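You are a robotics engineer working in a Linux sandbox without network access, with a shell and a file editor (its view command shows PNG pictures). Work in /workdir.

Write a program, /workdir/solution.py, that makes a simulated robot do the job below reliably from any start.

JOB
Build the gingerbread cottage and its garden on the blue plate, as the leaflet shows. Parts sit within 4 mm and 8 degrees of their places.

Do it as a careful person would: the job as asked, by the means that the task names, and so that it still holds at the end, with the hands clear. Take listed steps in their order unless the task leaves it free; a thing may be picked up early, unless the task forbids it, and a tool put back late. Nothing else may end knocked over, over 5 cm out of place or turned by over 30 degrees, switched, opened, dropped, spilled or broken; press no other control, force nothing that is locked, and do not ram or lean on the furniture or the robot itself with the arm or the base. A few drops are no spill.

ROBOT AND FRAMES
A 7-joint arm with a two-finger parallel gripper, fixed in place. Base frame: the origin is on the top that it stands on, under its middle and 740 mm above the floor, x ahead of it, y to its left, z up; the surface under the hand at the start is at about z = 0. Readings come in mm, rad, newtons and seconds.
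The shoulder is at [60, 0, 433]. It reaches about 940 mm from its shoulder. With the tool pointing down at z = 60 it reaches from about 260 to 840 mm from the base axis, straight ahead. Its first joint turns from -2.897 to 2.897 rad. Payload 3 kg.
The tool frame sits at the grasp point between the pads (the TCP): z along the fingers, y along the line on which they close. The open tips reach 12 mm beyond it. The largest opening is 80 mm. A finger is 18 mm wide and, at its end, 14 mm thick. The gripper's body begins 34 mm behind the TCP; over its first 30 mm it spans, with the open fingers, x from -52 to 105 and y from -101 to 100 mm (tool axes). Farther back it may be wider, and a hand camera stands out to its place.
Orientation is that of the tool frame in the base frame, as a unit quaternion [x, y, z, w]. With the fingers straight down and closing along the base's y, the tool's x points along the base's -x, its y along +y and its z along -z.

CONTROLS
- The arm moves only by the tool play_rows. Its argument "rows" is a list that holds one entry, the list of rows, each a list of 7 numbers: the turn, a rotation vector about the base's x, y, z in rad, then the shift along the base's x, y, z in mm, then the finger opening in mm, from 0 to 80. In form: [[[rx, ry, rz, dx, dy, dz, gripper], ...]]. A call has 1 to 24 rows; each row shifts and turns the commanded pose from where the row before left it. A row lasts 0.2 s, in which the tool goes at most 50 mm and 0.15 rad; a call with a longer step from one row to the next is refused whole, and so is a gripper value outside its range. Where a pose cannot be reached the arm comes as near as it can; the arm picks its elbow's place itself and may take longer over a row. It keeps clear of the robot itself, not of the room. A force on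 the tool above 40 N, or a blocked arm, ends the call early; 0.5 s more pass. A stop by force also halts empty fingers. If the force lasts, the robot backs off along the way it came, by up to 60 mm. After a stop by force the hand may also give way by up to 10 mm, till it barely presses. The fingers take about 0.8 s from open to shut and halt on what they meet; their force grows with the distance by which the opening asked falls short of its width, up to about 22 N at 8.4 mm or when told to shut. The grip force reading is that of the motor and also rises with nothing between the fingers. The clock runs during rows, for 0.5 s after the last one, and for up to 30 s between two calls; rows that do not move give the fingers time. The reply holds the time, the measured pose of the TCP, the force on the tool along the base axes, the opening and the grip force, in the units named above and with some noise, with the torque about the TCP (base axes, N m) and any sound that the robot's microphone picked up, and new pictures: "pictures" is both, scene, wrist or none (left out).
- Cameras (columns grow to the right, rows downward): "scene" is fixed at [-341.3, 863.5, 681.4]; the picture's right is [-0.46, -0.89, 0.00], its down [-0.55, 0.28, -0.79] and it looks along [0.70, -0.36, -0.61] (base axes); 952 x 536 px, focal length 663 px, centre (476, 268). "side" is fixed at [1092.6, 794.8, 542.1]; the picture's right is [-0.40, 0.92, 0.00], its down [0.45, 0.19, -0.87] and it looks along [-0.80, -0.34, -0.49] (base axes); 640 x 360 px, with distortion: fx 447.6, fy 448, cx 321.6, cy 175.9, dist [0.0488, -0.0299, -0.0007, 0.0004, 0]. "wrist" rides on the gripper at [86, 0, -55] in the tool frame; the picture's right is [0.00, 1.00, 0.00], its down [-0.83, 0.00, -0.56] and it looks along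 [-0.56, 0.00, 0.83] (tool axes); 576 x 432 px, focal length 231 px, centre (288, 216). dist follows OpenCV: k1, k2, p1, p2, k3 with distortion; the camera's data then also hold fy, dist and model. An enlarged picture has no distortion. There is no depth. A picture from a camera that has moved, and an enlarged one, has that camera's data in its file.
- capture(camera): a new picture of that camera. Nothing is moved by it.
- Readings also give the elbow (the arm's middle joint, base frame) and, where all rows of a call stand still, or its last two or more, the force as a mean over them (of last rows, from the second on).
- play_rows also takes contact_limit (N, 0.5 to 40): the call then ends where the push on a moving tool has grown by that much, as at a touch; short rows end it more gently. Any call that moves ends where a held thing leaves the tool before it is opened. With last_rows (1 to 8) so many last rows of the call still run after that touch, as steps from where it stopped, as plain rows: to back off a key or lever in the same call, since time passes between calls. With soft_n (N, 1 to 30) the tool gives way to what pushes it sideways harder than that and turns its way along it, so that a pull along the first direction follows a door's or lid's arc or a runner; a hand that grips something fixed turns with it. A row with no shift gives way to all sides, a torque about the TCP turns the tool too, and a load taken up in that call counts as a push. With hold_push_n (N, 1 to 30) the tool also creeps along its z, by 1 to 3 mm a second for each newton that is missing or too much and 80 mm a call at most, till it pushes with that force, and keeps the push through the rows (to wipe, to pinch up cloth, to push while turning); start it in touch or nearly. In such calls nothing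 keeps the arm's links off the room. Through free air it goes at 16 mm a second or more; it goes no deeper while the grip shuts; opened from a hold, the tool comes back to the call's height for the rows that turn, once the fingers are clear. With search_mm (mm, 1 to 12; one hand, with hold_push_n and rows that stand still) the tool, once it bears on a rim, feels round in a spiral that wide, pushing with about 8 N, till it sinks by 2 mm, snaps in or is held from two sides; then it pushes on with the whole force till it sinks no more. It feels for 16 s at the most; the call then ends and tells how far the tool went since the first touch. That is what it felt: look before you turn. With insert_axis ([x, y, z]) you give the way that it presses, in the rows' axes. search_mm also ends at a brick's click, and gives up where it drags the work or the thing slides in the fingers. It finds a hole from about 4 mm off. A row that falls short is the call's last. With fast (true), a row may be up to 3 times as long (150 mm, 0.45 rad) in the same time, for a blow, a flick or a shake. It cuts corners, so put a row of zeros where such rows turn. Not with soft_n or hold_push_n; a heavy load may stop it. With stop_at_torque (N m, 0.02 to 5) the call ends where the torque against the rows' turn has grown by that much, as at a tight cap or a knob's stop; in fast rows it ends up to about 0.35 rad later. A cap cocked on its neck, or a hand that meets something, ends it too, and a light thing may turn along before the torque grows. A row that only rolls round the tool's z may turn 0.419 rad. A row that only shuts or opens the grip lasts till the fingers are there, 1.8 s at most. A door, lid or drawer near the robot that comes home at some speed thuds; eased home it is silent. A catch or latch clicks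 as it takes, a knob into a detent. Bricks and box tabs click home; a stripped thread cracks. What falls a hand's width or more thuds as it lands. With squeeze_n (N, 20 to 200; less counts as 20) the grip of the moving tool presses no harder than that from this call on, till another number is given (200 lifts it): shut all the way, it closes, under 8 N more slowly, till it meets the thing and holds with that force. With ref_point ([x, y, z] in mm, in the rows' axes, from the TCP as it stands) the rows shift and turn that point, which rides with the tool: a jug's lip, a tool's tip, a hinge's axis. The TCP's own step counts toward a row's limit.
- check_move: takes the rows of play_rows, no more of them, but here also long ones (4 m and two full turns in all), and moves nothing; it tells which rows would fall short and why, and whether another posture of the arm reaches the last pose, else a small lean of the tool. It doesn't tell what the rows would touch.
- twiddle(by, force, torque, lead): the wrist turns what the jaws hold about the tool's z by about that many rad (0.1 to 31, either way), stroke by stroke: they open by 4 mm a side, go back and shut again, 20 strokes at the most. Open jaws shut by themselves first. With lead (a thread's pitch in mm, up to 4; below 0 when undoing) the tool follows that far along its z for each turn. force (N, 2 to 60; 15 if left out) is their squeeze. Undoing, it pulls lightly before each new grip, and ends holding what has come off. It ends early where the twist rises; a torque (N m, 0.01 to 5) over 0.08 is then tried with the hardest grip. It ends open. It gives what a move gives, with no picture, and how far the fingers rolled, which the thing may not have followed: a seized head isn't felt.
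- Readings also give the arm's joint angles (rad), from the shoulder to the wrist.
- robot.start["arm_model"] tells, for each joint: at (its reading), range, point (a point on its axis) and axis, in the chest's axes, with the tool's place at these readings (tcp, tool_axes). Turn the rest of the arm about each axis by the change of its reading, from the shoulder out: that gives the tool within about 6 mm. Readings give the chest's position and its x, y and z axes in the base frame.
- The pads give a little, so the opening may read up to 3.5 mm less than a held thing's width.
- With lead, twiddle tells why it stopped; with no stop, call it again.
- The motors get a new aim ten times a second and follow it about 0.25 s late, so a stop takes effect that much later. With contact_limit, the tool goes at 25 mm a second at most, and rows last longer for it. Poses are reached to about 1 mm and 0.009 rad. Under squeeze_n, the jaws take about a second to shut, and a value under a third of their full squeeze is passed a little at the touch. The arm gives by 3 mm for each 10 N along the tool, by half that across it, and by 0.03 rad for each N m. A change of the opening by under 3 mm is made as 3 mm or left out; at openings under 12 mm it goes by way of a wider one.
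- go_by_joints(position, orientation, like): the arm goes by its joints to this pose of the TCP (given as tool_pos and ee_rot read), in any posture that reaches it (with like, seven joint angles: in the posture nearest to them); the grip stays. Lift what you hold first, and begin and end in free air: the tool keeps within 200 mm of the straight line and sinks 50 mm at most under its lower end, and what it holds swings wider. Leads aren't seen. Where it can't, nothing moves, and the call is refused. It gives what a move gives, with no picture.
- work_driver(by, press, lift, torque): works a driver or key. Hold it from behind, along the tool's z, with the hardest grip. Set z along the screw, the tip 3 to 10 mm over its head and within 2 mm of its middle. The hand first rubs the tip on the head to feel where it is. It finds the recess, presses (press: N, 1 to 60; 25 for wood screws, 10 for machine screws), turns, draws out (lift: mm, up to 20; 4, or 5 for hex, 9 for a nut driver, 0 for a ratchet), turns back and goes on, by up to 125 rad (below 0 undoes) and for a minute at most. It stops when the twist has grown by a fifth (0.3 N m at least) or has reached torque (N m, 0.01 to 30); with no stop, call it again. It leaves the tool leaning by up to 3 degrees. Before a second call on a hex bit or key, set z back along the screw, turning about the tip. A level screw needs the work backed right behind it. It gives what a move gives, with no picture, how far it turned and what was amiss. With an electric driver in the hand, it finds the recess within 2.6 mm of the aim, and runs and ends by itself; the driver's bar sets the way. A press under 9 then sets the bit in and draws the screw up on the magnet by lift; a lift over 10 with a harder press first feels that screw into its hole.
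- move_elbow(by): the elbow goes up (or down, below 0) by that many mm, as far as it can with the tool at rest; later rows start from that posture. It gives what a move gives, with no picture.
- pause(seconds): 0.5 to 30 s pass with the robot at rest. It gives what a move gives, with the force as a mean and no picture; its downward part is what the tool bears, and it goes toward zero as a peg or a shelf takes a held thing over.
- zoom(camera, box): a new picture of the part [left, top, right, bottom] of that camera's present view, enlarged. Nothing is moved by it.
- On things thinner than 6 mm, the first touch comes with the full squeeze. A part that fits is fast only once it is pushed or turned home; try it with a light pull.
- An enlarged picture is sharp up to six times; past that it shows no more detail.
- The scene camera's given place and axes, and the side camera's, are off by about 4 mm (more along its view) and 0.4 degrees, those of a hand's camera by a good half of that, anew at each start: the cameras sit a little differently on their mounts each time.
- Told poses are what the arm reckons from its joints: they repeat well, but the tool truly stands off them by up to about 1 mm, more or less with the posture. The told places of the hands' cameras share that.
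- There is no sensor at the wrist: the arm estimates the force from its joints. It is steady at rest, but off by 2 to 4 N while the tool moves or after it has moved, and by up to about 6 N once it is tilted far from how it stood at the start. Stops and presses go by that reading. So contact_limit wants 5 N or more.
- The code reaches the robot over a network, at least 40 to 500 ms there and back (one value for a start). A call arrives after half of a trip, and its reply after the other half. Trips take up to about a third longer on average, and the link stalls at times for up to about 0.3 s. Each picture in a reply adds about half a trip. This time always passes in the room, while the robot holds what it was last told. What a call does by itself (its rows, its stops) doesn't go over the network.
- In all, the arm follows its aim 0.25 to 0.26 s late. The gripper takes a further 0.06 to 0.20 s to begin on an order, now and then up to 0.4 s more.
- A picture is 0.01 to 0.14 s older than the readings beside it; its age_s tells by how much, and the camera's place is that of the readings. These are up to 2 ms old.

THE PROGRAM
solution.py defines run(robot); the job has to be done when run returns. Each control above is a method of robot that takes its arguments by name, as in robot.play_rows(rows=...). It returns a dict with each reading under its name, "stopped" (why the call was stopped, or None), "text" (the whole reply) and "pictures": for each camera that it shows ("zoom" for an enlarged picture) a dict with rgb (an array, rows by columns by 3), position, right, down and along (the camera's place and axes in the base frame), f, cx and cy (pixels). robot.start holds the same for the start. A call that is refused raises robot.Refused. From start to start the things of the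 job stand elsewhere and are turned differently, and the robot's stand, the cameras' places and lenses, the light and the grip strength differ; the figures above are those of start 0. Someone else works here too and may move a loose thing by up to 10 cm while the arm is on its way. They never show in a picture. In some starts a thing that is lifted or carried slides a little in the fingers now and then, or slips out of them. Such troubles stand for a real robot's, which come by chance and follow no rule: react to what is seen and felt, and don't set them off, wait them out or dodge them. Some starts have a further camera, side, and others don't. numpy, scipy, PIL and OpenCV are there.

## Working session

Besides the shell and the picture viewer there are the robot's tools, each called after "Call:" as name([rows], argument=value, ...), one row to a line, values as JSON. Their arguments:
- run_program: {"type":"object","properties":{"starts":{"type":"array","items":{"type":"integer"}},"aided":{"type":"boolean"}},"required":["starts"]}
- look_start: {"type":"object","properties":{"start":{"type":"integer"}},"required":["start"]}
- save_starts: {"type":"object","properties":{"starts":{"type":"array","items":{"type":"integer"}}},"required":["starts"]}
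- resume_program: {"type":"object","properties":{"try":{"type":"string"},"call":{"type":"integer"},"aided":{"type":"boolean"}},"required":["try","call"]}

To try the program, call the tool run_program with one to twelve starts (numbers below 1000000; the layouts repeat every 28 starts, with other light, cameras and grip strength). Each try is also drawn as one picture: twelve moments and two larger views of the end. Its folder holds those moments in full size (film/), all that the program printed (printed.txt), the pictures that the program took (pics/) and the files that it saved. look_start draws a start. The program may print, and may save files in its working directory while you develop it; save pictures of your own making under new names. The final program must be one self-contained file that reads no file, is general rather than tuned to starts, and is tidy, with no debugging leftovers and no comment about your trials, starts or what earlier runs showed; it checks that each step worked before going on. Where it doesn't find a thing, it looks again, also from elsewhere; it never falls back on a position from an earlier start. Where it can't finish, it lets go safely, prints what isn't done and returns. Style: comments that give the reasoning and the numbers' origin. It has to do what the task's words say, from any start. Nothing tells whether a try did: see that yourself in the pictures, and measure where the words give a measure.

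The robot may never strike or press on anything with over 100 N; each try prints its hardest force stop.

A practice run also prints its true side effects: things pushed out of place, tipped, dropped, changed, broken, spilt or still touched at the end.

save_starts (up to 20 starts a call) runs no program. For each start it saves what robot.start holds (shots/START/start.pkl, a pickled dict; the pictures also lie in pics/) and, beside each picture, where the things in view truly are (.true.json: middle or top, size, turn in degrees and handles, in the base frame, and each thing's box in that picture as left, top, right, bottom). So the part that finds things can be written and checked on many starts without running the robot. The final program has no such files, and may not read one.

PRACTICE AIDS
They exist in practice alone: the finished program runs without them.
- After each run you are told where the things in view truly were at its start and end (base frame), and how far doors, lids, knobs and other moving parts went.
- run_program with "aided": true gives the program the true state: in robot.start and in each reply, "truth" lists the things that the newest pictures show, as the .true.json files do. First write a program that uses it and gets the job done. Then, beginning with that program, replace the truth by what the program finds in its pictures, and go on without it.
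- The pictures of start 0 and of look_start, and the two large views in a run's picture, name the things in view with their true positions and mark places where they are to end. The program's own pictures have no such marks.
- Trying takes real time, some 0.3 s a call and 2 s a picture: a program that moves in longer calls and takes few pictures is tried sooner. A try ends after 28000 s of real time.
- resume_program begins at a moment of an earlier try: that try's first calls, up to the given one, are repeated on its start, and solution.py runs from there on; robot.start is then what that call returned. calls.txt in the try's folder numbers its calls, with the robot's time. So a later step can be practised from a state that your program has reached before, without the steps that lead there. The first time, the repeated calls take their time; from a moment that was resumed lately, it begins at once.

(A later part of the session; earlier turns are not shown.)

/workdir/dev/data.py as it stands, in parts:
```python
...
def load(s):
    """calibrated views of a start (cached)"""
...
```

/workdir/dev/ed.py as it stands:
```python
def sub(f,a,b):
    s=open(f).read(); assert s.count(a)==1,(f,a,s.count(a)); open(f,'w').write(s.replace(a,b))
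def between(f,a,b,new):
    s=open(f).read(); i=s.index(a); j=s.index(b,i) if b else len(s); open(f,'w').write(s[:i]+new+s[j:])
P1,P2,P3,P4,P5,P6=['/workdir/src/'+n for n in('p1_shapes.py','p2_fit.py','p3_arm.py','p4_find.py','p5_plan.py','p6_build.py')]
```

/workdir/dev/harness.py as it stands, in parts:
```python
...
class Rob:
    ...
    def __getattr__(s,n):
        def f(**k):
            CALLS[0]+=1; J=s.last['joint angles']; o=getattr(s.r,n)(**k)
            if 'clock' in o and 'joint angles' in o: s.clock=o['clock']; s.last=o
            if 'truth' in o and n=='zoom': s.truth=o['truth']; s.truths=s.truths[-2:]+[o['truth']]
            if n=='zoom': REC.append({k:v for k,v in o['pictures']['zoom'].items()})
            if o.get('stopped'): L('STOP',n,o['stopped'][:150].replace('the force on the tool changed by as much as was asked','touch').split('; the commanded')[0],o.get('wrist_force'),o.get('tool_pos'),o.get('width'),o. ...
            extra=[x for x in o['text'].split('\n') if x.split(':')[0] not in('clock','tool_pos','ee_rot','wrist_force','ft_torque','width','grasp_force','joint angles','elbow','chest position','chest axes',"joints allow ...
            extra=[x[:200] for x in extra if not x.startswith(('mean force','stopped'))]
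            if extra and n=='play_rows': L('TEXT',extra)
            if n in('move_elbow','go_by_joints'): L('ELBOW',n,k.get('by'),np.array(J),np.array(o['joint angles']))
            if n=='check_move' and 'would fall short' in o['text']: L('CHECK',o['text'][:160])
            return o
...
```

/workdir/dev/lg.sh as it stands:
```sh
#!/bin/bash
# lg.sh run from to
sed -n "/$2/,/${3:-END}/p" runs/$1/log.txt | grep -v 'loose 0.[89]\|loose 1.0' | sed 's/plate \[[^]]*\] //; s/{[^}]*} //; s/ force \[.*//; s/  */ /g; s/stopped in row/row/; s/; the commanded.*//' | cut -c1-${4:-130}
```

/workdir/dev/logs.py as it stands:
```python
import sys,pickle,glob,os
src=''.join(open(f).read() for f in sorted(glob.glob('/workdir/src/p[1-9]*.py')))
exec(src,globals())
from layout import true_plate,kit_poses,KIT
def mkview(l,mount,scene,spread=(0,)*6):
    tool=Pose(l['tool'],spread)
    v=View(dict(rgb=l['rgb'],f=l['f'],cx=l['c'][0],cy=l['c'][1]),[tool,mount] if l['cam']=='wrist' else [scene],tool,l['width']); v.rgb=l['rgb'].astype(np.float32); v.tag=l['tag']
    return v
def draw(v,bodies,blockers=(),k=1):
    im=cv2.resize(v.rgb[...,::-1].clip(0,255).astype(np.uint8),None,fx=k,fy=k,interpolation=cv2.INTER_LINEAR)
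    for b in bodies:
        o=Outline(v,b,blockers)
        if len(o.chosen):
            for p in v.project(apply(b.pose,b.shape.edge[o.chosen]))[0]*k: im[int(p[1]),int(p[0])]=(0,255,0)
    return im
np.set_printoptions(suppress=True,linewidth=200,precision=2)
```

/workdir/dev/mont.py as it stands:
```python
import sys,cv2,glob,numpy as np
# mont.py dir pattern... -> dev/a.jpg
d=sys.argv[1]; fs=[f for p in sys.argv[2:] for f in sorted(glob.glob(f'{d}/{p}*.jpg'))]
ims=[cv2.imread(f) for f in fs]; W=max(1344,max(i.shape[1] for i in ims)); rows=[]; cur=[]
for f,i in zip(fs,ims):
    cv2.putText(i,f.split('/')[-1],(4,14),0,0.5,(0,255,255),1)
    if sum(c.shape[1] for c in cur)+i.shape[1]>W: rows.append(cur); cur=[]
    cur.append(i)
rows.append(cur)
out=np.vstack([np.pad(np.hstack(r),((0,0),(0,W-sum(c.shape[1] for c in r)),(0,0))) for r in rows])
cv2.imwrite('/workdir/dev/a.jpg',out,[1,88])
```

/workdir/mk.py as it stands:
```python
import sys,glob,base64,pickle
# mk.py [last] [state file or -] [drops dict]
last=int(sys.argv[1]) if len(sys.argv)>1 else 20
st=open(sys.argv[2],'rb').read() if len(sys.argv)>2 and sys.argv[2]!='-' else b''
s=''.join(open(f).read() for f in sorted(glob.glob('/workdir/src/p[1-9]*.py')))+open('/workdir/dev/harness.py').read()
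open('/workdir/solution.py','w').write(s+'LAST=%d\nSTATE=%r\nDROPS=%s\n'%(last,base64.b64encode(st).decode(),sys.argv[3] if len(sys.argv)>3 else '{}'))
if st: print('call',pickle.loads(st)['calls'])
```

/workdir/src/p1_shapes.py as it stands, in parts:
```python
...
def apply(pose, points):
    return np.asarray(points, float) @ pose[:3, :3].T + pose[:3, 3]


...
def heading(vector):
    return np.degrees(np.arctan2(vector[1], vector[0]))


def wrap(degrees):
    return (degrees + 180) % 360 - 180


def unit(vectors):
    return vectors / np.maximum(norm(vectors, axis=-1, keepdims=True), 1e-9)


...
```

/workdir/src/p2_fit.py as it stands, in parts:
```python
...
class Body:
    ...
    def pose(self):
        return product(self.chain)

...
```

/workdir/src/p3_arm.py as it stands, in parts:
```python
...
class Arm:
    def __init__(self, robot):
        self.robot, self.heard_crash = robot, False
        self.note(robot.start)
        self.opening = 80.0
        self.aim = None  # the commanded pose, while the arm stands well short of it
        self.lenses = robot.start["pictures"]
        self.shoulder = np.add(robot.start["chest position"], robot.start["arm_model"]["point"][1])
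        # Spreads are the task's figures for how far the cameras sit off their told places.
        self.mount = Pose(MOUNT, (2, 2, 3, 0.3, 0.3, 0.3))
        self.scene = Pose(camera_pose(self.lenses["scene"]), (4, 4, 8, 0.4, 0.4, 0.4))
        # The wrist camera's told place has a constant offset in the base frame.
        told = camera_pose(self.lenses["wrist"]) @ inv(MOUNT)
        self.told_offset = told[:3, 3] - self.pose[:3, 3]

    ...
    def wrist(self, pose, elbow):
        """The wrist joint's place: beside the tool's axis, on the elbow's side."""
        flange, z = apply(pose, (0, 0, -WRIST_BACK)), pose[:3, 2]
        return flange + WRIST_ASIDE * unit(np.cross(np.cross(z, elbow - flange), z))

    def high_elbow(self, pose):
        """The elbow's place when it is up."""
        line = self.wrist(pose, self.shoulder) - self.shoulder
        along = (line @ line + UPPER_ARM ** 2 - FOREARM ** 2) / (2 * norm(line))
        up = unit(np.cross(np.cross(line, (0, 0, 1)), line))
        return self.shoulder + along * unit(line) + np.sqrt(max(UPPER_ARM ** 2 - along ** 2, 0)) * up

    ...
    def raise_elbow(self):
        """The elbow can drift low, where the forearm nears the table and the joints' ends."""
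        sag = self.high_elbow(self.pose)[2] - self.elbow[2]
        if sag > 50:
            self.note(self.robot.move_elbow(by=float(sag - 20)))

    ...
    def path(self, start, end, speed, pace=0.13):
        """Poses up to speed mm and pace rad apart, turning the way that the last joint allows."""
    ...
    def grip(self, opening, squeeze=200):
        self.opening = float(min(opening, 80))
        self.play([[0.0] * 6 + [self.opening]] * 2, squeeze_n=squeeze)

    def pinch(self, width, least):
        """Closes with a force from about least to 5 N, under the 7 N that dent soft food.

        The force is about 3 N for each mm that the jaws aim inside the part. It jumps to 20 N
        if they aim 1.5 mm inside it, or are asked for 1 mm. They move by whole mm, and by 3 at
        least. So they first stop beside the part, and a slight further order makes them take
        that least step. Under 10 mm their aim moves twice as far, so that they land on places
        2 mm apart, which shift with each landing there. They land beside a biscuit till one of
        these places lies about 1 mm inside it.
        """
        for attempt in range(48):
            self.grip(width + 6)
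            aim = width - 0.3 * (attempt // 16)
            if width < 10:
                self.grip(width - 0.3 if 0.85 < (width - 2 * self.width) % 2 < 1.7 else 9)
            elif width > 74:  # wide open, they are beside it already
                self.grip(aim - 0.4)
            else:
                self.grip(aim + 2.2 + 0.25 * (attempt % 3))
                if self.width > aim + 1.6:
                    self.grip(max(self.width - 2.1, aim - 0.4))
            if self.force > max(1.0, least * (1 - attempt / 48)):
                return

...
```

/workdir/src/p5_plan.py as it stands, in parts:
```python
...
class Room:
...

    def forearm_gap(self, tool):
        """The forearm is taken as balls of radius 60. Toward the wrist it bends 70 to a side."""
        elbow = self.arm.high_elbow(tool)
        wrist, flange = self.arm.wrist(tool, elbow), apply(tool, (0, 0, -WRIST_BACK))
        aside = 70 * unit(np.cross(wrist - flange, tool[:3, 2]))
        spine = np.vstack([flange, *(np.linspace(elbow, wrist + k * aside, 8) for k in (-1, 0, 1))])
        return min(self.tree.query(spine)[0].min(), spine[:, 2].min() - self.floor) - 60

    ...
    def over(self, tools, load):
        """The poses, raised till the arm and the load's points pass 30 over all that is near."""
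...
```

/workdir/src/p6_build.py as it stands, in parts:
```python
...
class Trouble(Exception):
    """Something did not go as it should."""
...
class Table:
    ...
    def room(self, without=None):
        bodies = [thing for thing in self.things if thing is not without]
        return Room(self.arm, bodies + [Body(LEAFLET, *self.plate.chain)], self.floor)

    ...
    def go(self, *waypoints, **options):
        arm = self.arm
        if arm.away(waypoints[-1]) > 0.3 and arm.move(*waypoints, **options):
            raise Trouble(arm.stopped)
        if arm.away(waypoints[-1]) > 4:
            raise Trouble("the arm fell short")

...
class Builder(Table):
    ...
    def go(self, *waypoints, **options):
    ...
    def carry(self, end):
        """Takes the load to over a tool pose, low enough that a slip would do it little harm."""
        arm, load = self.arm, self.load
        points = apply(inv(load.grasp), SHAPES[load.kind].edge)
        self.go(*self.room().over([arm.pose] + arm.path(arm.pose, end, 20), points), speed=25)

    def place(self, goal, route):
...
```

View /workdir/runs/038_start5/film.png

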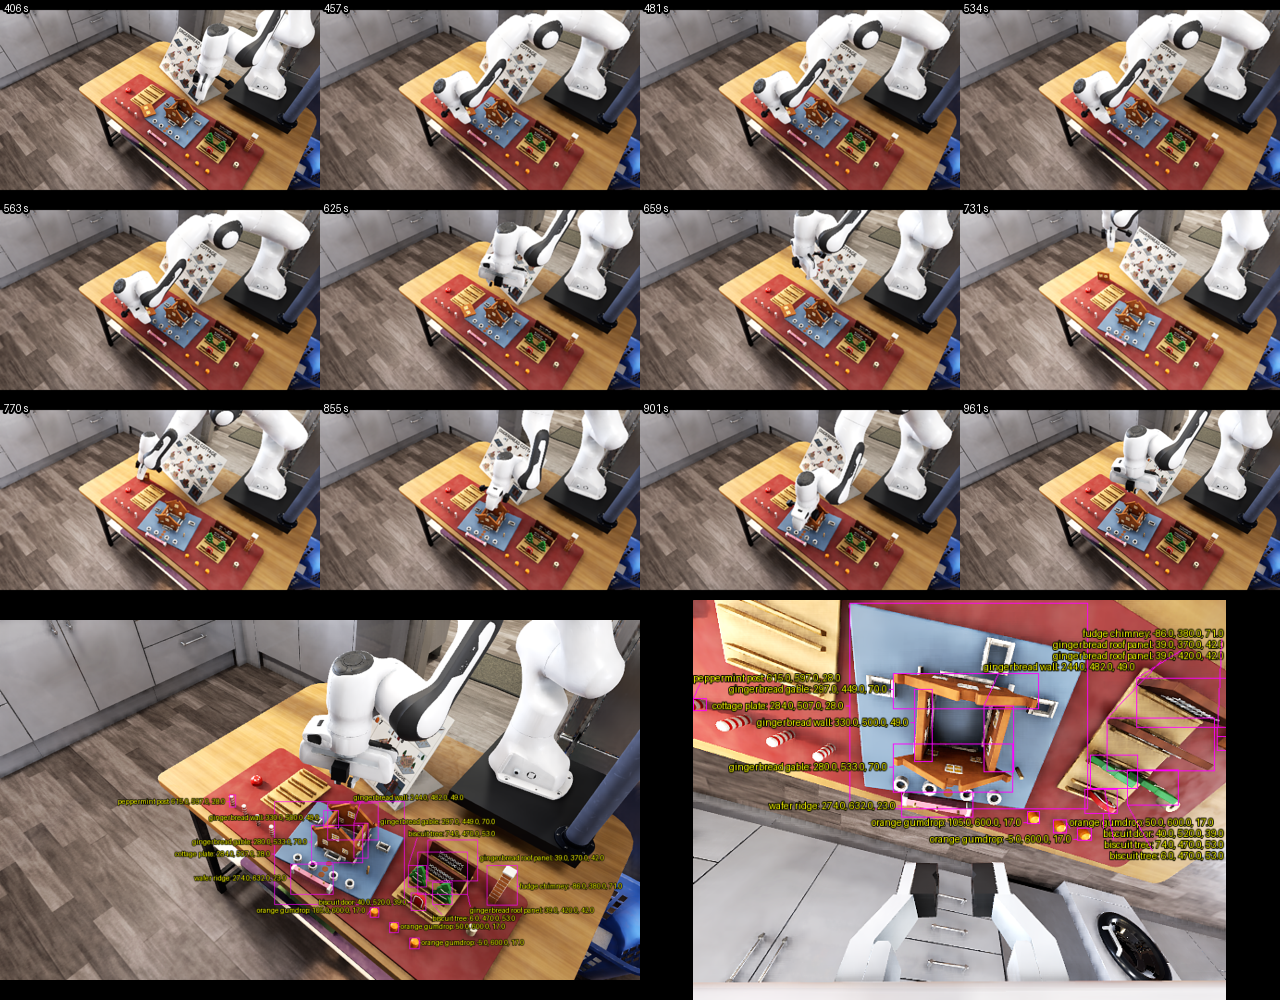

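```bash
cd /workdir; sed -i "s/'mean force','stopped'/'mean force','stopped','hardest press','stops so far'/" dev/harness.py; dev/lg.sh 038_start5 'STEP 3' END 170 | grep -v "TEXT \['hardest" | tail -n +48 | head -24; python3 dev/mont.py runs/038_start5 v0552 v0583; python3 - <<'E'
import pickle,numpy as np
np.set_printoptions(suppress=True,precision=2)
for n in (549,588):
    d=pickle.load(open(f'/workdir/runs/038_start5/m{n:04d}.pkl','rb'))['st']; print(d['pose'][:3],d['elbow'],d['shoulder'])
E
```

```text
603 724 ELBOW go_by_joints None [ 2. 0.2 -0.8 2.4 0.3 0.6 -1. ] [ 1.1 0.2 0. 2.4 0. 0.6 -0.8]
615 734 review dropped unbuilt [] rac 0.88 0/0 wal 0.97 1/0
615 734 seek 0 missing [] 0s
615 734 STEP 3 wall real 386 [ 1.1 0.5 -0.5 1.9 0.3 0.9 0.7]
617 742 plan g0 seat 0.3s
648 782 pinch 24 8.1 8.1 8.4 7.9/1.9 9.9 9.5 7.9/1.5 9.9 9.7 9.2 8.6 7.9/2.2
656 792 TROUBLE wall the plate has been moved [ 64.5 49.1 193.6]
663 797 held 0.87 0.96 sl [-0. -0.4] part [-0.1 -0.1 0.6 0.1 -1.1 -0.3] ERR [ 1. 0. -1.] tilt 0/1 gain 3.1
667 800 held 0.90 0.94 sl [0.2 1.1] part [-0.1 -0.1 0.6 0.1 -1.1 -0.3] ERR [ 1. -0. -1.] tilt 1/0 gain 1.9
671 803 held 0.90 0.96 sl [-0. -0.3] part [ 0.4 -0.1 1.6 -0. -0.2 -0.1] ERR [-0. 1. -1.] tilt 1/1 gain 4.5
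675 805 held 0.88 0.92 sl [ 0.3 -0.5] part [ 0.4 -0.1 1.6 -0. -0.2 -0.1] ERR [-0. 0. -1.] tilt 0/0 gain 1.8
679 808 held 0.89 0.84 sl [ 0.3 -0.9] part [ 0.4 -0.1 1.6 -0. -0.2 -0.1] ERR [ 1. 1. -1.] tilt 0/0 gain 2.9
680 812 move err [ 0.7 -1. 0.4] [-0.1 -0. 0.4] w 7.9 2.4
683 812 held 0.91 0.95 sl [-0.1 -0.1] part [ 0.4 -0.1 1.6 -0. -0.2 -0.1] ERR [ 1. 0. -1.] tilt 0/0 gain 0.3
684 814 grip 16 -> 15.8 0.1
688 816 built 0.91 0.95 sl [0.1 0. ] part [ 0.5 -0.7 0.4 -0.4 0. 0.1] ERR [ 0. 0. -1.] tilt 0/0
699 828 review dropped unbuilt [1, 0] rid 0.90 8/9 rac 0.90 1/0 gab 0.93 7/8 gab 0.91 6/6 wal 0.87 1/1 wal 0.93 1/1
699 828 seek 0 missing [] 0s
699 828 STEP 0 gable real 496 [ 1.4 0.2 -0.2 2.3 0. 0.7 0.9]
701 836 plan g0 seat 0.4s
726 867 pinch 18 9.9 9.7 9.0 8.4 8.6 9.0 8.1 8.4 7.9/2.4
731 871 held 0.90 0.92 sl [ 0.6 -0.4] part [-0.3 -0. 0.1 0. 0.1 -0. ] ERR [ 1. 0. -2.] tilt 0/0 gain 1.2
735 876 held 0.89 0.93 sl [ 0.7 -0.6] part [-0.3 -0. 0.1 0. 0.1 -0. ] ERR [ 0. -0. -3.] tilt 0/0 gain 1.5
736 879 move err [0.6 0.4 0.8] [0.1 0.1 0.1] w 7.9 1.8
[[  0.41   0.15   0.9  603.7 ]
 [  0.05  -0.99   0.14 378.3 ]
 [  0.91  -0.01  -0.41  94.3 ]] [113. 319. 389.] [ 60.   -0.1 433. ]
[[  0.2   -0.87   0.45 627.9 ]
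 [ -0.35  -0.49  -0.79 360.9 ]
 [  0.91  -0.    -0.41  92.7 ]] [163.9 306.1 387.9] [ 60.   -0.1 433. ]
```

View /workdir/dev/a.jpg

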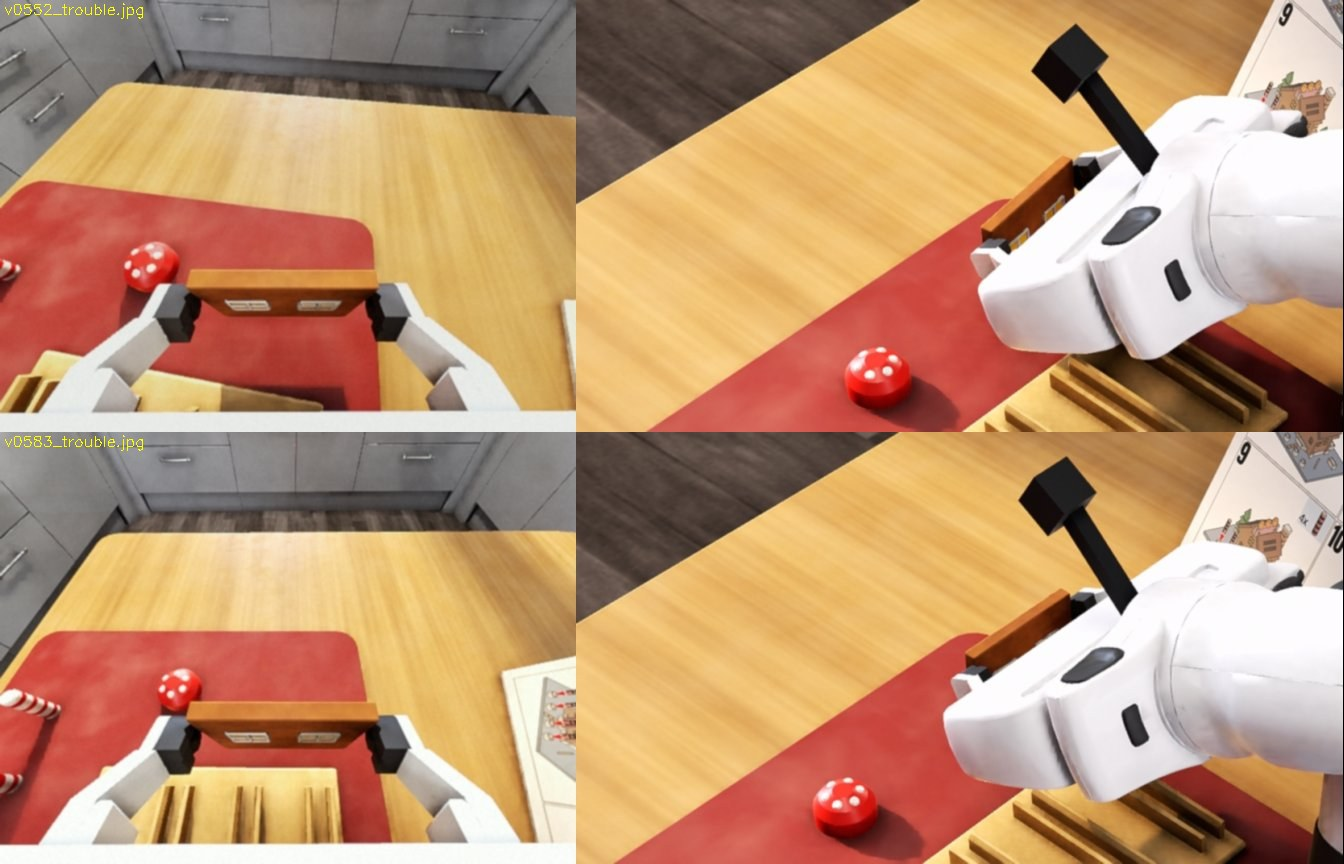

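```bash
cd /workdir; sed -n 510,516p runs/038_start5/calls.txt; grep -n "^51[0-3] " runs/038_start5/calls.txt | head; cat > solution.py <<'E'
def run(robot):
    def g(o,n=2):
        r=robot.play_rows(rows=[[[0.]*6+[o]]*n],squeeze_n=200); return r['width'],r['grasp_force']
    for d,n in [(3.8,2),(3.4,1),(3.8,1),(3.6,2),(4.0,2),(3.2,2)]:
        out=[]
        for k in range(6):
            p=g(80.)[0]; w,f=g(p-d,n); out.append('%.1f>%.1f/%.1f'%(p,w,f))
        print(d,n,*out)
    g(80.)
E
```

```text
510 634.7 s zoom
511 636.7 s play_rows
512 636.9 s zoom
513 638.0 s play_rows
514 639.1 s play_rows
515 640.1 s play_rows
516 641.2 s play_rows
510:510 634.7 s zoom
511:511 636.7 s play_rows
512:512 636.9 s zoom
513:513 638.0 s play_rows
```

Call:
resume_program(try="038_start5", call=512)

```text
start 5: the program ran to its end; ended at 719 s after 73 calls; force stops 0; side effects: ginger plate is still touched; picture: runs/039_start5/film.png
truly, at the start (base frame, mm): cottage plate middle [274.0, 464.0, 28.0], turned 180.0 degrees; gingerbread gable middle [509.0, 417.0, 67.0], turned 180.0 degrees; gingerbread gable middle [509.0, 367.0, 67.0], turned 180.0 degrees; gingerbread wall middle [509.0, 517.0, 46.0], turned 180.0 degrees; gingerbread wall middle [509.0, 467.0, 46.0], turned 180.0 degrees; gingerbread roof panel middle [39.0, 420.0, 42.0], turned 180.0 degrees; gingerbread roof panel middle [39.0, 370.0, 42.0], turned 180.0 degrees; wafer ridge middle [275.0, 624.0, 23.0], turned -90.0 degrees; orange gumdrop middle [105.0, 599.0, 17.0], turned 180.0 degrees; orange gumdrop middle [50.0, 600.0, 17.0], turned 180.0 degrees; orange gumdrop middle [-5.0, 600.0, 17.0], turned 180.0 degrees; biscuit door middle [39.0, 520.0, 39.0], turned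 180.0 degrees; biscuit tree middle [73.0, 470.0, 53.0], turned 180.0 degrees; biscuit tree middle [5.0, 470.0, 53.0], turned 180.0 degrees; fudge chimney middle [-86.0, 380.0, 71.0], turned 180.0 degrees; peppermint post middle [615.0, 597.0, 28.0], turned 180.0 degrees
truly, at the end (base frame, mm): cottage plate middle [274.0, 464.0, 28.0], turned 180.0 degrees; gingerbread gable middle [275.0, 490.0, 70.0], turned 180.0 degrees; gingerbread gable middle [274.0, 404.0, 70.0], turned 180.0 degrees; gingerbread wall middle [425.0, 521.0, 25.0], turned 155.0 degrees; gingerbread wall middle [319.0, 447.0, 49.0], turned 90.0 degrees; gingerbread roof panel middle [39.0, 420.0, 42.0], turned 180.0 degrees; gingerbread roof panel middle [39.0, 370.0, 42.0], turned 180.0 degrees; wafer ridge middle [275.0, 624.0, 23.0], turned -90.0 degrees; orange gumdrop middle [105.0, 599.0, 17.0], turned 180.0 degrees; orange gumdrop middle [50.0, 600.0, 17.0], turned 180.0 degrees; orange gumdrop middle [-5.0, 600.0, 17.0], turned 180.0 degrees; biscuit door middle [39.0, 520.0, 39.0], turned 180.0 degrees; biscuit tree middle [73.0, 470.0, 53.0], turned 180.0 degrees; biscuit tree middle [5.0, 470.0, 53.0], turned 180.0 degrees; fudge chimney middle [-86.0, 380.0, 71.0], turned 180.0 degrees; peppermint post middle [615.0, 597.0, 28.0], turned 180.0 degrees
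3.8 2 80.1>76.3/0.4 79.6>75.9/1.2 79.4>75.9/0.7 79.4>76.1/1.4 79.4>75.9/0.5 79.2>75.9/0.6
3.4 1 79.0>72.2/13.5 79.4>75.5/4.0 79.4>75.2/3.3 79.4>75.2/3.3 79.2>75.2/0.1 79.0>74.8/0.1
3.8 1 79.2>75.9/1.7 79.2>75.9/1.0 79.6>76.3/1.6 79.9>76.6/1.4 79.6>76.6/2.0 80.1>76.8/1.4
3.6 2 79.6>76.6/1.7 79.6>76.6/1.8 79.9>76.8/1.3 79.4>76.1/1.2 79.9>76.1/1.0 79.9>76.3/0.2
4.0 2 80.1>76.3/0.7 80.1>76.3/0.7 80.1>76.3/0.8 80.1>76.3/1.2 80.1>76.3/1.0 80.1>76.3/1.1
3.2 2 79.9>77.0/0.1 79.9>77.0/0.3 79.9>77.0/0.1 79.9>77.0/0.1 79.9>77.0/0.2 79.9>76.8/0.3
```

```bash
cd /workdir/dev; export OMP_NUM_THREADS=1; cat > t2.py <<'E'
from ed import *
sub(P3,'''                self.grip(aim - 0.4)
            else:''','''                self.grip(self.width - 3.8)
            else:''')
sub(P5,'''    def forearm_gap(self, tool):
        """The forearm is taken as balls of radius 60. Toward the wrist it bends 70 to a side."""
        elbow = self.arm.high_elbow(tool)
''','''    def forearm_gap(self, tool, droop=0):
        """The forearm is taken as balls of radius 60. Toward the wrist it bends 70 to a side."""
        elbow = self.arm.high_elbow(tool) + droop
''')
sub(P6,'''        self.go(*self.room().over([arm.pose] + arm.path(arm.pose, end, 20), points), speed=25)
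''','''        way = room.over([arm.pose] + arm.path(arm.pose, end, 20), points)
        # With the hand tilted, the arm soon drops its elbow, so then it goes a bit at a time.
        stride = 6 if max(pose[2, 2] for pose in way) > -0.85 else len(way)
        for first in range(0, len(way), stride):
            self.go(*way[first:first + stride], speed=25)
            arm.raise_elbow()
        if room.forearm_gap(end, arm.elbow - arm.high_elbow(arm.pose)) < -10:
            raise Trouble("the elbow stays too low")
''')
sub(P6,'''        arm, load = self.arm, self.load
        points = apply(inv(load.grasp)''','''        arm, load, room = self.arm, self.load, self.room()
        points = apply(inv(load.grasp)''')
sub('harness.py',"np.array(J),np.array(o['joint angles']))","np.array(J),np.array(o['joint angles']),o['elbow'][2])")
E
python3 t2.py; cd ..; python3 mk.py 4 dev/state.pkl
```

```text
call 503
```

Call:
resume_program(try="037_start5", call=503, aided=true)

```text
start 5: the program ran to its end; ended at 1693 s after 851 calls; force stops 0; side effects: none; picture: runs/040_start5/film.png
truly, at the start (base frame, mm): cottage plate middle [274.0, 464.0, 28.0], turned 180.0 degrees; gingerbread gable middle [509.0, 417.0, 67.0], turned 180.0 degrees; gingerbread gable middle [509.0, 367.0, 67.0], turned 180.0 degrees; gingerbread wall middle [509.0, 517.0, 46.0], turned 180.0 degrees; gingerbread wall middle [509.0, 467.0, 46.0], turned 180.0 degrees; gingerbread roof panel middle [39.0, 420.0, 42.0], turned 180.0 degrees; gingerbread roof panel middle [39.0, 370.0, 42.0], turned 180.0 degrees; wafer ridge middle [275.0, 624.0, 23.0], turned -90.0 degrees; orange gumdrop middle [105.0, 599.0, 17.0], turned 180.0 degrees; orange gumdrop middle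 [50.0, 600.0, 17.0], turned 180.0 degrees; orange gumdrop middle [-5.0, 600.0, 17.0], turned 180.0 degrees; biscuit door middle [39.0, 520.0, 39.0], turned 180.0 degrees; biscuit tree middle [73.0, 470.0, 53.0], turned 180.0 degrees; biscuit tree middle [5.0, 470.0, 53.0], turned 180.0 degrees; fudge chimney middle [-86.0, 380.0, 71.0], turned 180.0 degrees; peppermint post middle [615.0, 597.0, 28.0], turned 180.0 degrees
truly, at the end (base frame, mm): cottage plate middle [275.0, 463.0, 28.0], turned 179.0 degrees; gingerbread gable middle [275.0, 491.0, 70.0], turned 179.0 degrees; gingerbread gable middle [274.0, 404.0, 70.0], turned 180.0 degrees; gingerbread wall middle [232.0, 448.0, 49.0], turned 89.0 degrees; gingerbread wall middle [319.0, 447.0, 49.0], turned 90.0 degrees; gingerbread roof panel middle [39.0, 420.0, 42.0], turned 180.0 degrees; gingerbread roof panel middle [39.0, 370.0, 42.0], turned 180.0 degrees; wafer ridge middle [275.0, 624.0, 23.0], turned -90.0 degrees; orange gumdrop middle [105.0, 600.0, 17.0], turned 180.0 degrees; orange gumdrop middle [50.0, 600.0, 17.0], turned 180.0 degrees; orange gumdrop middle [-5.0, 600.0, 17.0], turned 180.0 degrees; biscuit door middle [40.0, 520.0, 39.0], turned 180.0 degrees; biscuit tree middle [74.0, 470.0, 53.0], turned 180.0 degrees; biscuit tree middle [6.0, 465.0, 53.0], turned 180.0 degrees; fudge chimney middle [-86.0, 380.0, 71.0], turned 180.0 degrees; peppermint post middle [615.0, 597.0, 28.0], turned 180.0 degrees
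T 3 it did not go in; T 3 stopped in row 2: the arm wa; T 3 it is not where it was; T 3 it did not go in; T 3 it did not go in; built 4
```

```bash
cd /workdir; dev/lg.sh 040_start5 'STEP 3' END 150 | grep -v "CHECK\|seek 0" | head -100
```

```text
503 621 STEP 3 wall real 0 [ 1.3 0.3 -0.3 2.1 0.1 0.7 0.9]
505 625 plan g10 ('REST', [-349.0, 87.0, -8.0, 0.0, 0.0, 46.0]) 0.4s
511 637 move err [0.4 1.6 1.8] [ 0.1 0.3 -0.1] w 79.9 0.1
548 676 pinch 36 79.6 76.3/1.5 80.1 76.8/2.0
553 685 ELBOW move_elbow 51.5804898755747 [ 1.6 1.2 -0.9 1.8 -0.2 0.4 -1.3] [ 1.4 1. -0.6 1.8 -0.8 0.5 -1. ] 540.9
557 687 held nan 0.03 sl [0. 0.] part [-1. 0. 2.5 -0. -0.1 0. ] ERR! [-189. 154. -48.] tilt 90/1 gain 0.7
561 689 held nan 0.01 sl [0. 0.] part [-1. 0. 2.5 -0. -0.1 0. ] ERR! [-190. 154. -31.] tilt 90/0 gain 0.5
562 693 move err [-0.2 0.8 -0.5] [-0.1 0.4 0.1] w 75.9 0.1
565 693 held nan 0.03 sl [0. 0.] part [-1. 0. 2.5 -0. -0.1 0. ] ERR! [-190. 154. -16.] tilt 90/0 gain 0.3
565 693 TROUBLE wall it did not go in [-340.7 77.9 47. ]
568 696 grip 84.3 -> 80.1 0.1
581 713 review dropped unbuilt [] rac 0.87 0/0
612 753 seek 1 missing [] 15s ('wall', [-145.0, -38.0, 11.0], 'ERR [ 0. -1. -2.] tilt 90/90')
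612 753 STEP 3 wall real 160 [ 2.1 0. -0.2 2.5 -0. 0.6 1.2]
614 773 plan g10 ('REST', [-342.0, 82.0, -8.0, 0.0, 0.0, -81.0]) 0.4s
617 780 loose 0.79 [ 1.1 1.4 -0.2 0.9] ERR! [-1. -2. -2.] tilt 90/90
619 783 loose 0.79 [ 0. 0.3 -0.3 0.1] ERR! [-1. -2. -2.] tilt 90/90
620 785 move err [0.2 1.2 1.6] [ 0.3 -0.2 0. ] w 79.9 0.0
621 785 loose 0.73 [-0.1 -1. -0.5 0.5] ERR [-1. -1. -1.] tilt 90/90
679 848 pinch 58 80.1 76.3/0.4 80.1 76.3/1.2
684 856 ELBOW move_elbow 143.27085857029192 [ 1.6 1.5 -0.8 1.9 0.6 -0.5 -2.2] [ 1.6 1.5 -0.8 1.9 0.6 -0.5 -2.2] 393.1
687 856 held nan 0.05 sl [-0.6 0.3] part [-0.7 0. 2.6 -0. 0.2 0. ] ERR! [-175. 154. -47.] tilt 90/0 gain 0.7
688 859 STOP play_rows row 2: the arm was blocked (forearm on something outside) [2.6, 0.4, 1.1] [603.1, 379.0, 83.3] 75.9 0.1
688 859 TEXT ['the forearm leant on something, up to 34 N']
688 859 move err [0.2 0.2 5.2] [ 0.1 -0.1 -0.2] w 75.9 0.1
688 859 TROUBLE wall row 2: the arm was blocked (forearm on something [-329.4 83.8 67.1]
691 860 grip 84.3 -> 80.1 0.1
694 870 ELBOW go_by_joints None [ 2.3 0.4 -1.1 2.3 0.5 0.7 -1.1] [ 1.1 0.2 0. 2.4 -0. 0.6 -0.8] 732.1
704 879 review dropped unbuilt [] rac 0.86 0/0
704 879 seek 1 missing [] 6s ('wall', [-206.0, -59.0, 74.0], 'ERR! [-16. 25. -46.] tilt 90/125')
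704 879 STEP 3 wall real 307 [ 1.1 0.5 -0.5 1.9 0.3 0.8 0.8]
707 891 plan g16 ('REST', [386.0, -122.0, 30.0, -88.0, 55.0, 88.0]) 1.5s
711 900 loose 0.14 [0.6 0.4 0.1 0.9] ERR! [-17. 25. -46.] tilt 90/125
711 900 TROUBLE wall it is not where it was [-164.4 -1.8 106.8]
726 919 review dropped unbuilt [] pos 0.90 0/0 pos 0.89 0/0 pos 0.91 0/0 rac 0.82 0/0 wal 0.95 1/1
726 919 seek 1 missing [] 6s ('wall', [-151.0, -42.0, 10.0], 'ERR [ 0. -0. -1.] tilt 90/88')
726 919 STEP 3 wall real 346 [ 1.3 0.5 -0.4 1.9 0.2 0.8 0.8]
728 931 plan g10 ('REST', [-286.0, 133.0, -8.0, -0.0, -0.0, -170.0]) 0.4s
769 979 pinch 34 80.1 76.3/0.9 80.1 76.3/1.7
775 989 ELBOW move_elbow 33.864404528001785 [ 1.5 1.3 -0.8 1.4 -0. 1.3 -1. ] [ 1.3 1.2 -0.6 1.4 -0.3 1.3 -0.8] 483.9
779 990 held nan 0.10 sl [0. 0.] part [ 0.4 0. 0.2 0. -0.4 -0. ] ERR! [-108. 208. -50.] tilt 99/0 gain 0.0
783 993 held nan 0.07 sl [0. 0.] part [ 0.4 0. 0.2 0. -0.4 -0. ] ERR! [-108. 206. -31.] tilt 99/0 gain 0.4
784 997 move err [ 0.2 0.7 -0.6] [ 0.1 -0. -0.3] w 75.9 0.0
787 997 held nan 0.06 sl [0. 0.] part [ 0.4 0. 0.2 0. -0.4 -0. ] ERR! [-108. 205. -15.] tilt 99/0 gain 0.3
787 997 TROUBLE wall it did not go in [-283.6 122.3 44.9]
790 1000 grip 84.3 -> 80.1 0.0
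803 1016 review dropped unbuilt [] rac 0.85 0/0
834 1057 seek 1 missing [] 14s ('wall', [-156.0, -48.0, 16.0], 'ERR [ 0. -0. -1.] tilt 99/99')
834 1057 STEP 3 wall real 522 [ 2.1 0. -0.3 2.5 0. 0.6 1.1]
836 1075 plan g16 ('REST', [-352.0, 146.0, 30.0, 95.0, 48.0, -95.0]) 0.7s
945 1202 pinch 102 65.3/0.8 72.4 67.3 65.1/1.7
949 1209 ELBOW move_elbow 53.391245514045295 [ 1.6 1.2 -0.9 1.7 0.1 0.6 -1.5] [ 1.3 1. -0.6 1.7 -0.4 0.6 -1.2] 534.0
951 1212 ELBOW move_elbow 37.713064704489966 [ 1.4 1.3 -0.8 1.6 -0.6 0.6 -0.9] [ 1.3 1.2 -0.6 1.6 -0.9 0.8 -0.7] 489.0
954 1212 held nan 0.87 sl [0. 0.] part [-1.6 0.1 2. -1. -0.8 -0.2] ERR [-0. -0. 1.] tilt 90/90 gain 7.5
959 1215 held nan 0.89 sl [0. 0.] part [-1.6 0.1 2. -1. -0.8 -0.2] ERR [-0. -0. 1.] tilt 89/90 gain -1.2
960 1218 move err [-0.8 0.1 -0.3] [-0. 0.3 0.1] w 65.1 1.3
963 1218 held nan 0.83 sl [0. 0.] part [-1.6 0.1 2. -1. -0.8 -0.2] ERR [ 1. -0. 0.] tilt 89/90 gain -0.3
964 1221 grip 74 -> 74.1 0.1
968 1223 built nan 0.93 sl [-0.7 -0.3] part [-0.4 -0.3 0.3 0.1 0.3 0.9] ERR [-0. -0. -1.] tilt 90/90
968 1223 STEP 3 wall real 694 [ 1.3 1.2 -0.6 1.6 -0.9 0.8 -0.7]
970 1228 plan g16 ('REST', [-375.0, 123.0, 30.0, 69.0, 69.0, -69.0]) 0.6s
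977 1238 loose 0.77 [-0.1 0.1 -0. -0. ] ERR [-0. -0. -1.] tilt 90/90
1061 1335 pinch 84 66.0 71.9 68.0 65.6/1.1
1064 1339 ELBOW move_elbow 46.48814944651406 [ 1.4 1.3 -0.9 1.7 -1.6 0.2 -0.2] [ 1.3 1.1 -0.7 1.7 -1.7 0.4 -0.2] 505.0
1068 1340 held nan 0.85 sl [0. 0.1] part [-1.1 -0. -0.3 -0. 0. -0. ] ERR [ 0. -0. 0.] tilt 90/90 gain 1.7
1072 1343 held nan 0.83 sl [0. 0.3] part [-1.1 -0. -0.3 -0. 0. -0. ] ERR [ 1. 0. -0.] tilt 90/90 gain 2.5
1073 1346 move err [-0.2 -0.5 -0.3] [-0. -0.2 -0.1] w 65.6 0.5
1076 1346 held nan 0.84 sl [0.1 0.1] part [-1.1 -0. -0.3 -0. 0. -0. ] ERR [-0. 0. 0.] tilt 90/90 gain 0.5
1076 1346 TROUBLE wall it did not go in [-365.5 91. 32.6]
1079 1350 grip 73.9 -> 73.5 0.0
1092 1367 review dropped unbuilt [] rac 0.90 0/0
1092 1367 seek 1 missing [] 6s ('wall', [-376.0, 122.0, 30.0], 'ERR [ 0. -1. -1.] tilt 90/90')
1092 1367 STEP 3 wall real 839 [ 1.3 0.6 -0.7 1.8 0.5 0.9 0.6]
1094 1378 plan g16 ('REST', [388.0, -103.0, 30.0, -106.0, 36.0, 106.0]) 0.5s
1096 1384 ELBOW move_elbow 43.67098654884137 [ 1.7 1. -1. 2. -2. 0.2 0. ] [ 1.5 0.8 -0.8 2. -2. 0.4 -0.2] 614.2
1102 1390 loose 0.76 [-0.3 -0. 0.1 -0.5] ERR [-0. -0. -1.] tilt 90/90
1183 1484 pinch 81 66.0/1.0 71.9 68.0 65.8/1.3
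1194 1501 held nan 0.87 sl [-0.9 0.5] part [-0.6 -0.4 1. -0.3 0.3 -0.2] ERR [-0. 1. -0.] tilt 91/91 gain 5.1
1198 1504 held nan 0.91 sl [-1.1 0.3] part [-0.6 -0.4 1. -0.3 0.3 -0.2] ERR [ 0. 0. -0.] tilt 90/90 gain -0.4
1199 1507 move err [-0.3 0.8 0.3] [ 0.3 -0.2 0.2] w 65.3 1.6
1202 1507 held nan 0.90 sl [-0.9 0.4] part [-0.6 -0.4 1. -0.3 0.3 -0.2] ERR [-0. 0. 0.] tilt 90/90 gain -0.6
1203 1509 grip 74 -> 74.4 0.1
1207 1511 built nan 0.87 sl [-0.7 0.4] part [ 0. -0.3 -0.7 -0.2 -0.2 0.1] ERR [ 1. -0. -1.] tilt 90/90
1207 1511 STEP 3 wall real 957 [1.5 1.6 0. 0.5 0.6 2. 0.6]
1210 1516 plan g5 ('REST', [375.0, -149.0, -8.0, 0.0, 0.0, -48.0]) 1.0s
1211 1522 move err [-0.8 0.7 -2.2] [-0.4 -0.2 -0.3] w 22.4 0.0
1233 1548 pinch 16 7.9/1.9 9.9 9.7 9.2 8.4 8.8 9.5 7.9/2.3
1242 1561 held nan 0.84 sl [-0.8 -1.4] part [ 0. -0. 0.1 -0. 0.2 -0. ] ERR [-0. 1. -2.] tilt 0/0 gain 3.0
1246 1565 held nan 0.93 sl [-0.6 -1.6] part [-0. -0. 0.1 0. 0.2 -0. ] ERR [ 0. 0. -2.] tilt 1/0 gain 1.7
1247 1568 move err [0.6 0. 1.1] [0.2 0.1 0.1] w 7.9 1.9
1250 1568 held nan 0.87 sl [-0.7 -1.3] part [-0. 0. 0.1 -0. 0.2 -0. ] ERR [-1. 0. -2.] tilt 0/0 gain 1.8
1251 1570 grip 16 -> 15.8 0.0
1255 1572 built nan 0.96 sl [-0.9 -0.1] part [ 0.8 -0.1 -0.4 -0.1 0.2 0.4] ERR [-0. 0. -1.] tilt 0/0
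1255 1572 STEP 3 wall real 1026 [ 1.2 1. 0.3 2.2 -0.7 -0.6 -0.3]
1257 1579 ELBOW go_by_joints None [-0.1 0.4 1.2 2.3 -0.6 0.7 -0.3] [ 1.1 0.2 0. 2.4 -0. 0.6 -0.8] 732.0
1258 1579 plan g0 seat 0.4s
1309 1645 pinch 44 9.9 9.5 7.9/2.0 9.9 9.7 9.2 8.6 7.9/1.7 9.9 9.7 9.0 8.4 8.6 9.0 8.4 8.6 7.9/1.4 9.9 9.7 9.2 8.4 7.9/2.0
1315 1654 held 0.90 0.94 sl [-0.2 -0.1] part [ 1.5 -0. -0.2 0.1 -1.8 -0.2] ERR [ 0. 0. -2.] tilt 0/2 gain 3.1
1320 1658 held 0.91 0.88 sl [-0.5 -0.2] part [ 1.5 -0. -0.2 0.1 -1.8 -0.2] ERR [-0. -0. -3.] tilt 2/0 gain 1.3
1324 1661 held 0.90 0.95 sl [-0.3 -0. ] part [ 1.8 -0. 1.2 0. -0.5 -0.1] ERR [ 0. 1. -2.] tilt 2/1 gain 4.1
```

```bash
cd /workdir/dev; export OMP_NUM_THREADS=1; cat > t.py <<'E'
from rec import *
import glob
am=pickle.load(open('../shots/5/start.pkl','rb'))['arm_model']
print({k:np.round(v,2).tolist() for k,v in am.items() if k in('range','at','point','axis')})
for run in sorted(glob.glob('../runs/03[26]_start*')+glob.glob('../runs/040_start*')):
    out={}
    for f in sorted(glob.glob(run+'/m*.pkl')):
        d=pickle.load(open(f,'rb')); st=d['st']
        if 'elbow' not in st or st['pose'][2,2]<-0.85: continue
        a=Arm.__new__(Arm); a.shoulder=st['shoulder']; P=st['pose']; e=a.high_elbow(P); w=a.wrist(P,e)
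        rad=unit((P[:3,3]-a.shoulder)*(1,1,0)); z=P[:3,2]
        kind=d['goal'][0] if 'goal' in d else st['loose'][st['n']][0]
        out[(kind[:4],d['tag'][0].replace('b','h'),round(P[0,3]/80),round(P[1,3]/80))]='%s/%s L%.0f az%.0f b%.0f sag%.0f'%(kind[:4],d['tag'][0],np.degrees(np.arccos(-z[2])),wrap(heading(z)-heading(rad)),np.degrees(np.arccos(unit(w-e)@z)),e[2]-st['elbow'][2])
    print(run[8:],'; '.join(out.values()))
E
python3 t.py; grep -n "STEP 19" -A14 ../runs/036_start3/log.txt | cut -c1-170 | head -30
```

```text
{'at': [0.26, -0.16, 0.05, 2.54, 0.01, 0.76, 0.31], 'range': [[-2.86, 2.86], [-1.73, 1.73], [-2.86, 2.86], [0.1, 3.04], [-2.86, 2.86], [-0.58, 3.12], [-3.65, 2.08]], 'point': [[60.0, 0.0, 0.0], [60.0, 0.0, 0.0], [11.8, -12.9, 312.1], [89.2, 12.4, 325.1], [398.5, 111.2, 104.0], [398.5, 111.2, 104.0], [482.3, 137.6, -3.1]], 'axis': [[0.0, 0.0, 1.0], [-0.26, 0.97, 0.0], [-0.15, -0.04, 0.99], [-0.31, 0.95, -0.01], [0.66, 0.21, -0.72], [-0.3, 0.95, 0.0], [-0.0, 0.0, -1.0]]}
032_start1 roof/b L35 az-62 b31 sag-5; roof/b L35 az117 b65 sag-2; door/l L46 az179 b96 sag7; door/l L46 az179 b92 sag7; door/b L46 az-157 b101 sag2; door/h L46 az-155 b94 sag2; post/l L33 az-134 b85 sag19
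032_start25 roof/b L35 az127 b71 sag-1; door/l L46 az-172 b89 sag11; door/b L46 az-148 b101 sag5; door/h L46 az-147 b94 sag5; post/l L45 az-25 b25 sag5; post/b L45 az-105 b72 sag1
032_start3 roof/h L35 az-53 b26 sag70; roof/b L35 az123 b70 sag-2; door/l L46 az-175 b97 sag8; door/l L46 az-174 b93 sag7; door/b L46 az-152 b106 sag3; door/h L46 az-150 b98 sag3
032_start6 roof/h L40 az-72 b42 sag-7; roof/b L35 az138 b74 sag-1; door/l L46 az-163 b87 sag8; door/l L46 az-162 b79 sag8; door/b L47 az-139 b92 sag1
036_start1 roof/b L35 az-62 b31 sag-8; roof/b L36 az117 b66 sag4; door/l L46 az179 b101 sag3; door/l L46 az179 b96 sag4; door/l L46 az178 b92 sag4; door/b L46 az-157 b102 sag2; door/h L46 az-156 b95 sag1; stem/l L35 az-118 b55 sag15; stem/b L35 az-88 b44 sag-1; cap/l L35 az-40 b26 sag-2; cap/b L36 az-88 b45 sag-4
036_start25 roof/b L35 az127 b71 sag-2; door/l L46 az-172 b89 sag11; door/b L46 az-148 b101 sag4; door/h L46 az-147 b94 sag5; post/l L45 az-25 b24 sag10; post/h L45 az-66 b42 sag-12; post/b L45 az-68 b44 sag-11; stem/l L35 az-143 b63 sag7; stem/l L35 az-142 b61 sag6; stem/h L36 az-106 b53 sag-4; stem/b L36 az-108 b57 sag-2; cap/l L35 az-29 b22 sag1; cap/l L35 az-29 b24 sag1; cap/h L35 az-76 b36 sag-5; cap/b L35 az-79 b39 sag-5
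036_start3 roof/h L35 az-53 b26 sag77; roof/b L35 az123 b71 sag-1; door/l L46 az-174 b97 sag7; door/l L46 az-175 b93 sag8; door/b L47 az-152 b107 sag3; door/h L47 az-150 b99 sag3; post/l L45 az-3 b5 sag18; post/l L45 az-3 b14 sag27; post/b L46 az-72 b47 sag0; stem/l L35 az-122 b62 sag-2; stem/l L35 az-119 b55 sag-2; stem/b L35 az-92 b48 sag-1; cap/l L35 az-28 b19 sag5; cap/l L35 az-26 b22 sag3; cap/b L36 az-82 b43 sag32
036_start5 
040_start5 wall/h L66 az-33 b43 sag30; wall/l L42 az15 b5 sag-27; wall/h L66 az-114 b103 sag18; wall/h L67 az-67 b65 sag23; wall/l L66 az-35 b47 sag24; wall/l L65 az-32 b42 sag23; wall/l L65 az-67 b64 sag19; wall/b L45 az31 b22 sag46; wall/l L45 az42 b30 sag-23; wall/l L45 az40 b28 sag-24
254:762 1072 STEP 19 cap real 1397 [ 1.7  0.7 -0.3  2.1 -0.8  0.6 -0.7]
255-764 1078  plan g2 seat 1.8s
256-767 1085  loose 1.00 [0.2 0.3 0.1 0. ] 
257-769 1088  loose 1.00 [-0.2 -0.2  0.1  0. ] 
258-771 1090  loose 1.00 [ 0.3  0.2  0.1 -0. ] 
259-774 1095  pinch 3 41.4/0.4 37.5 35.2/1.9
260-776 1102 TEXT ['the forearm leant on something, up to 13 N', 'heard: crash, thud']
261-780 1107  held  0.86 0.77 plate [ 0.2  0.  -0.1 -0.1] sl [0.1 0.2] part [-0.   0.   0.2 -0.   0.2 -0. ]  gain 1.6
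262-784 1113  held  0.89 0.96 plate [-0.   0.   0.1  0. ] sl [0.1 0.1] part [ 0.8  0.  -0.6  0.  -1.2 -0. ]  gain 3.6
263-785 1116  move {'speed': 2.5, 'contact_limit': 10} err [-0.2 -0.1 -0.2] [-0.2  0.2  0.1] w 35.0 1.0
264-788 1116  held  0.90 0.97 plate [-0.   0.3 -0.1  0. ] sl [0.3 0. ] part [ 1.4  0.  -1.5  0.1 -1.6 -0. ]  gain 5.3
265-789 1119  grip 43.1 -> 43.0 0.1 force [0.6, 0.1, 2.3] [1.3, -0.8, 1.6] moved [-0.   0.3  0. ]
266-793 1121  built 0.95 1.00 plate [-0.   0.2  0.   0. ] sl [0.4 0. ] part [0.4 0.1 0.7 0.4 0.5 0. ] 
267-795 1130 ELBOW go_by_joints None [ 1.8  0.3 -0.8  2.3  0.3  0.7 -1. ] [ 1.   0.2  0.   2.3 -0.   0.7 -0.8]
268-805 1140  review dropped {'ridge': 1} unbuilt [12, 6] rac 0.87 0/0 rac 0.85 1/0 roo 0.98 0/0 roo 0.96 1/0 rid 0.40 0/1 chi 0.85 1/1 tre 0.84 7/11 tre 0.93 1/1
```

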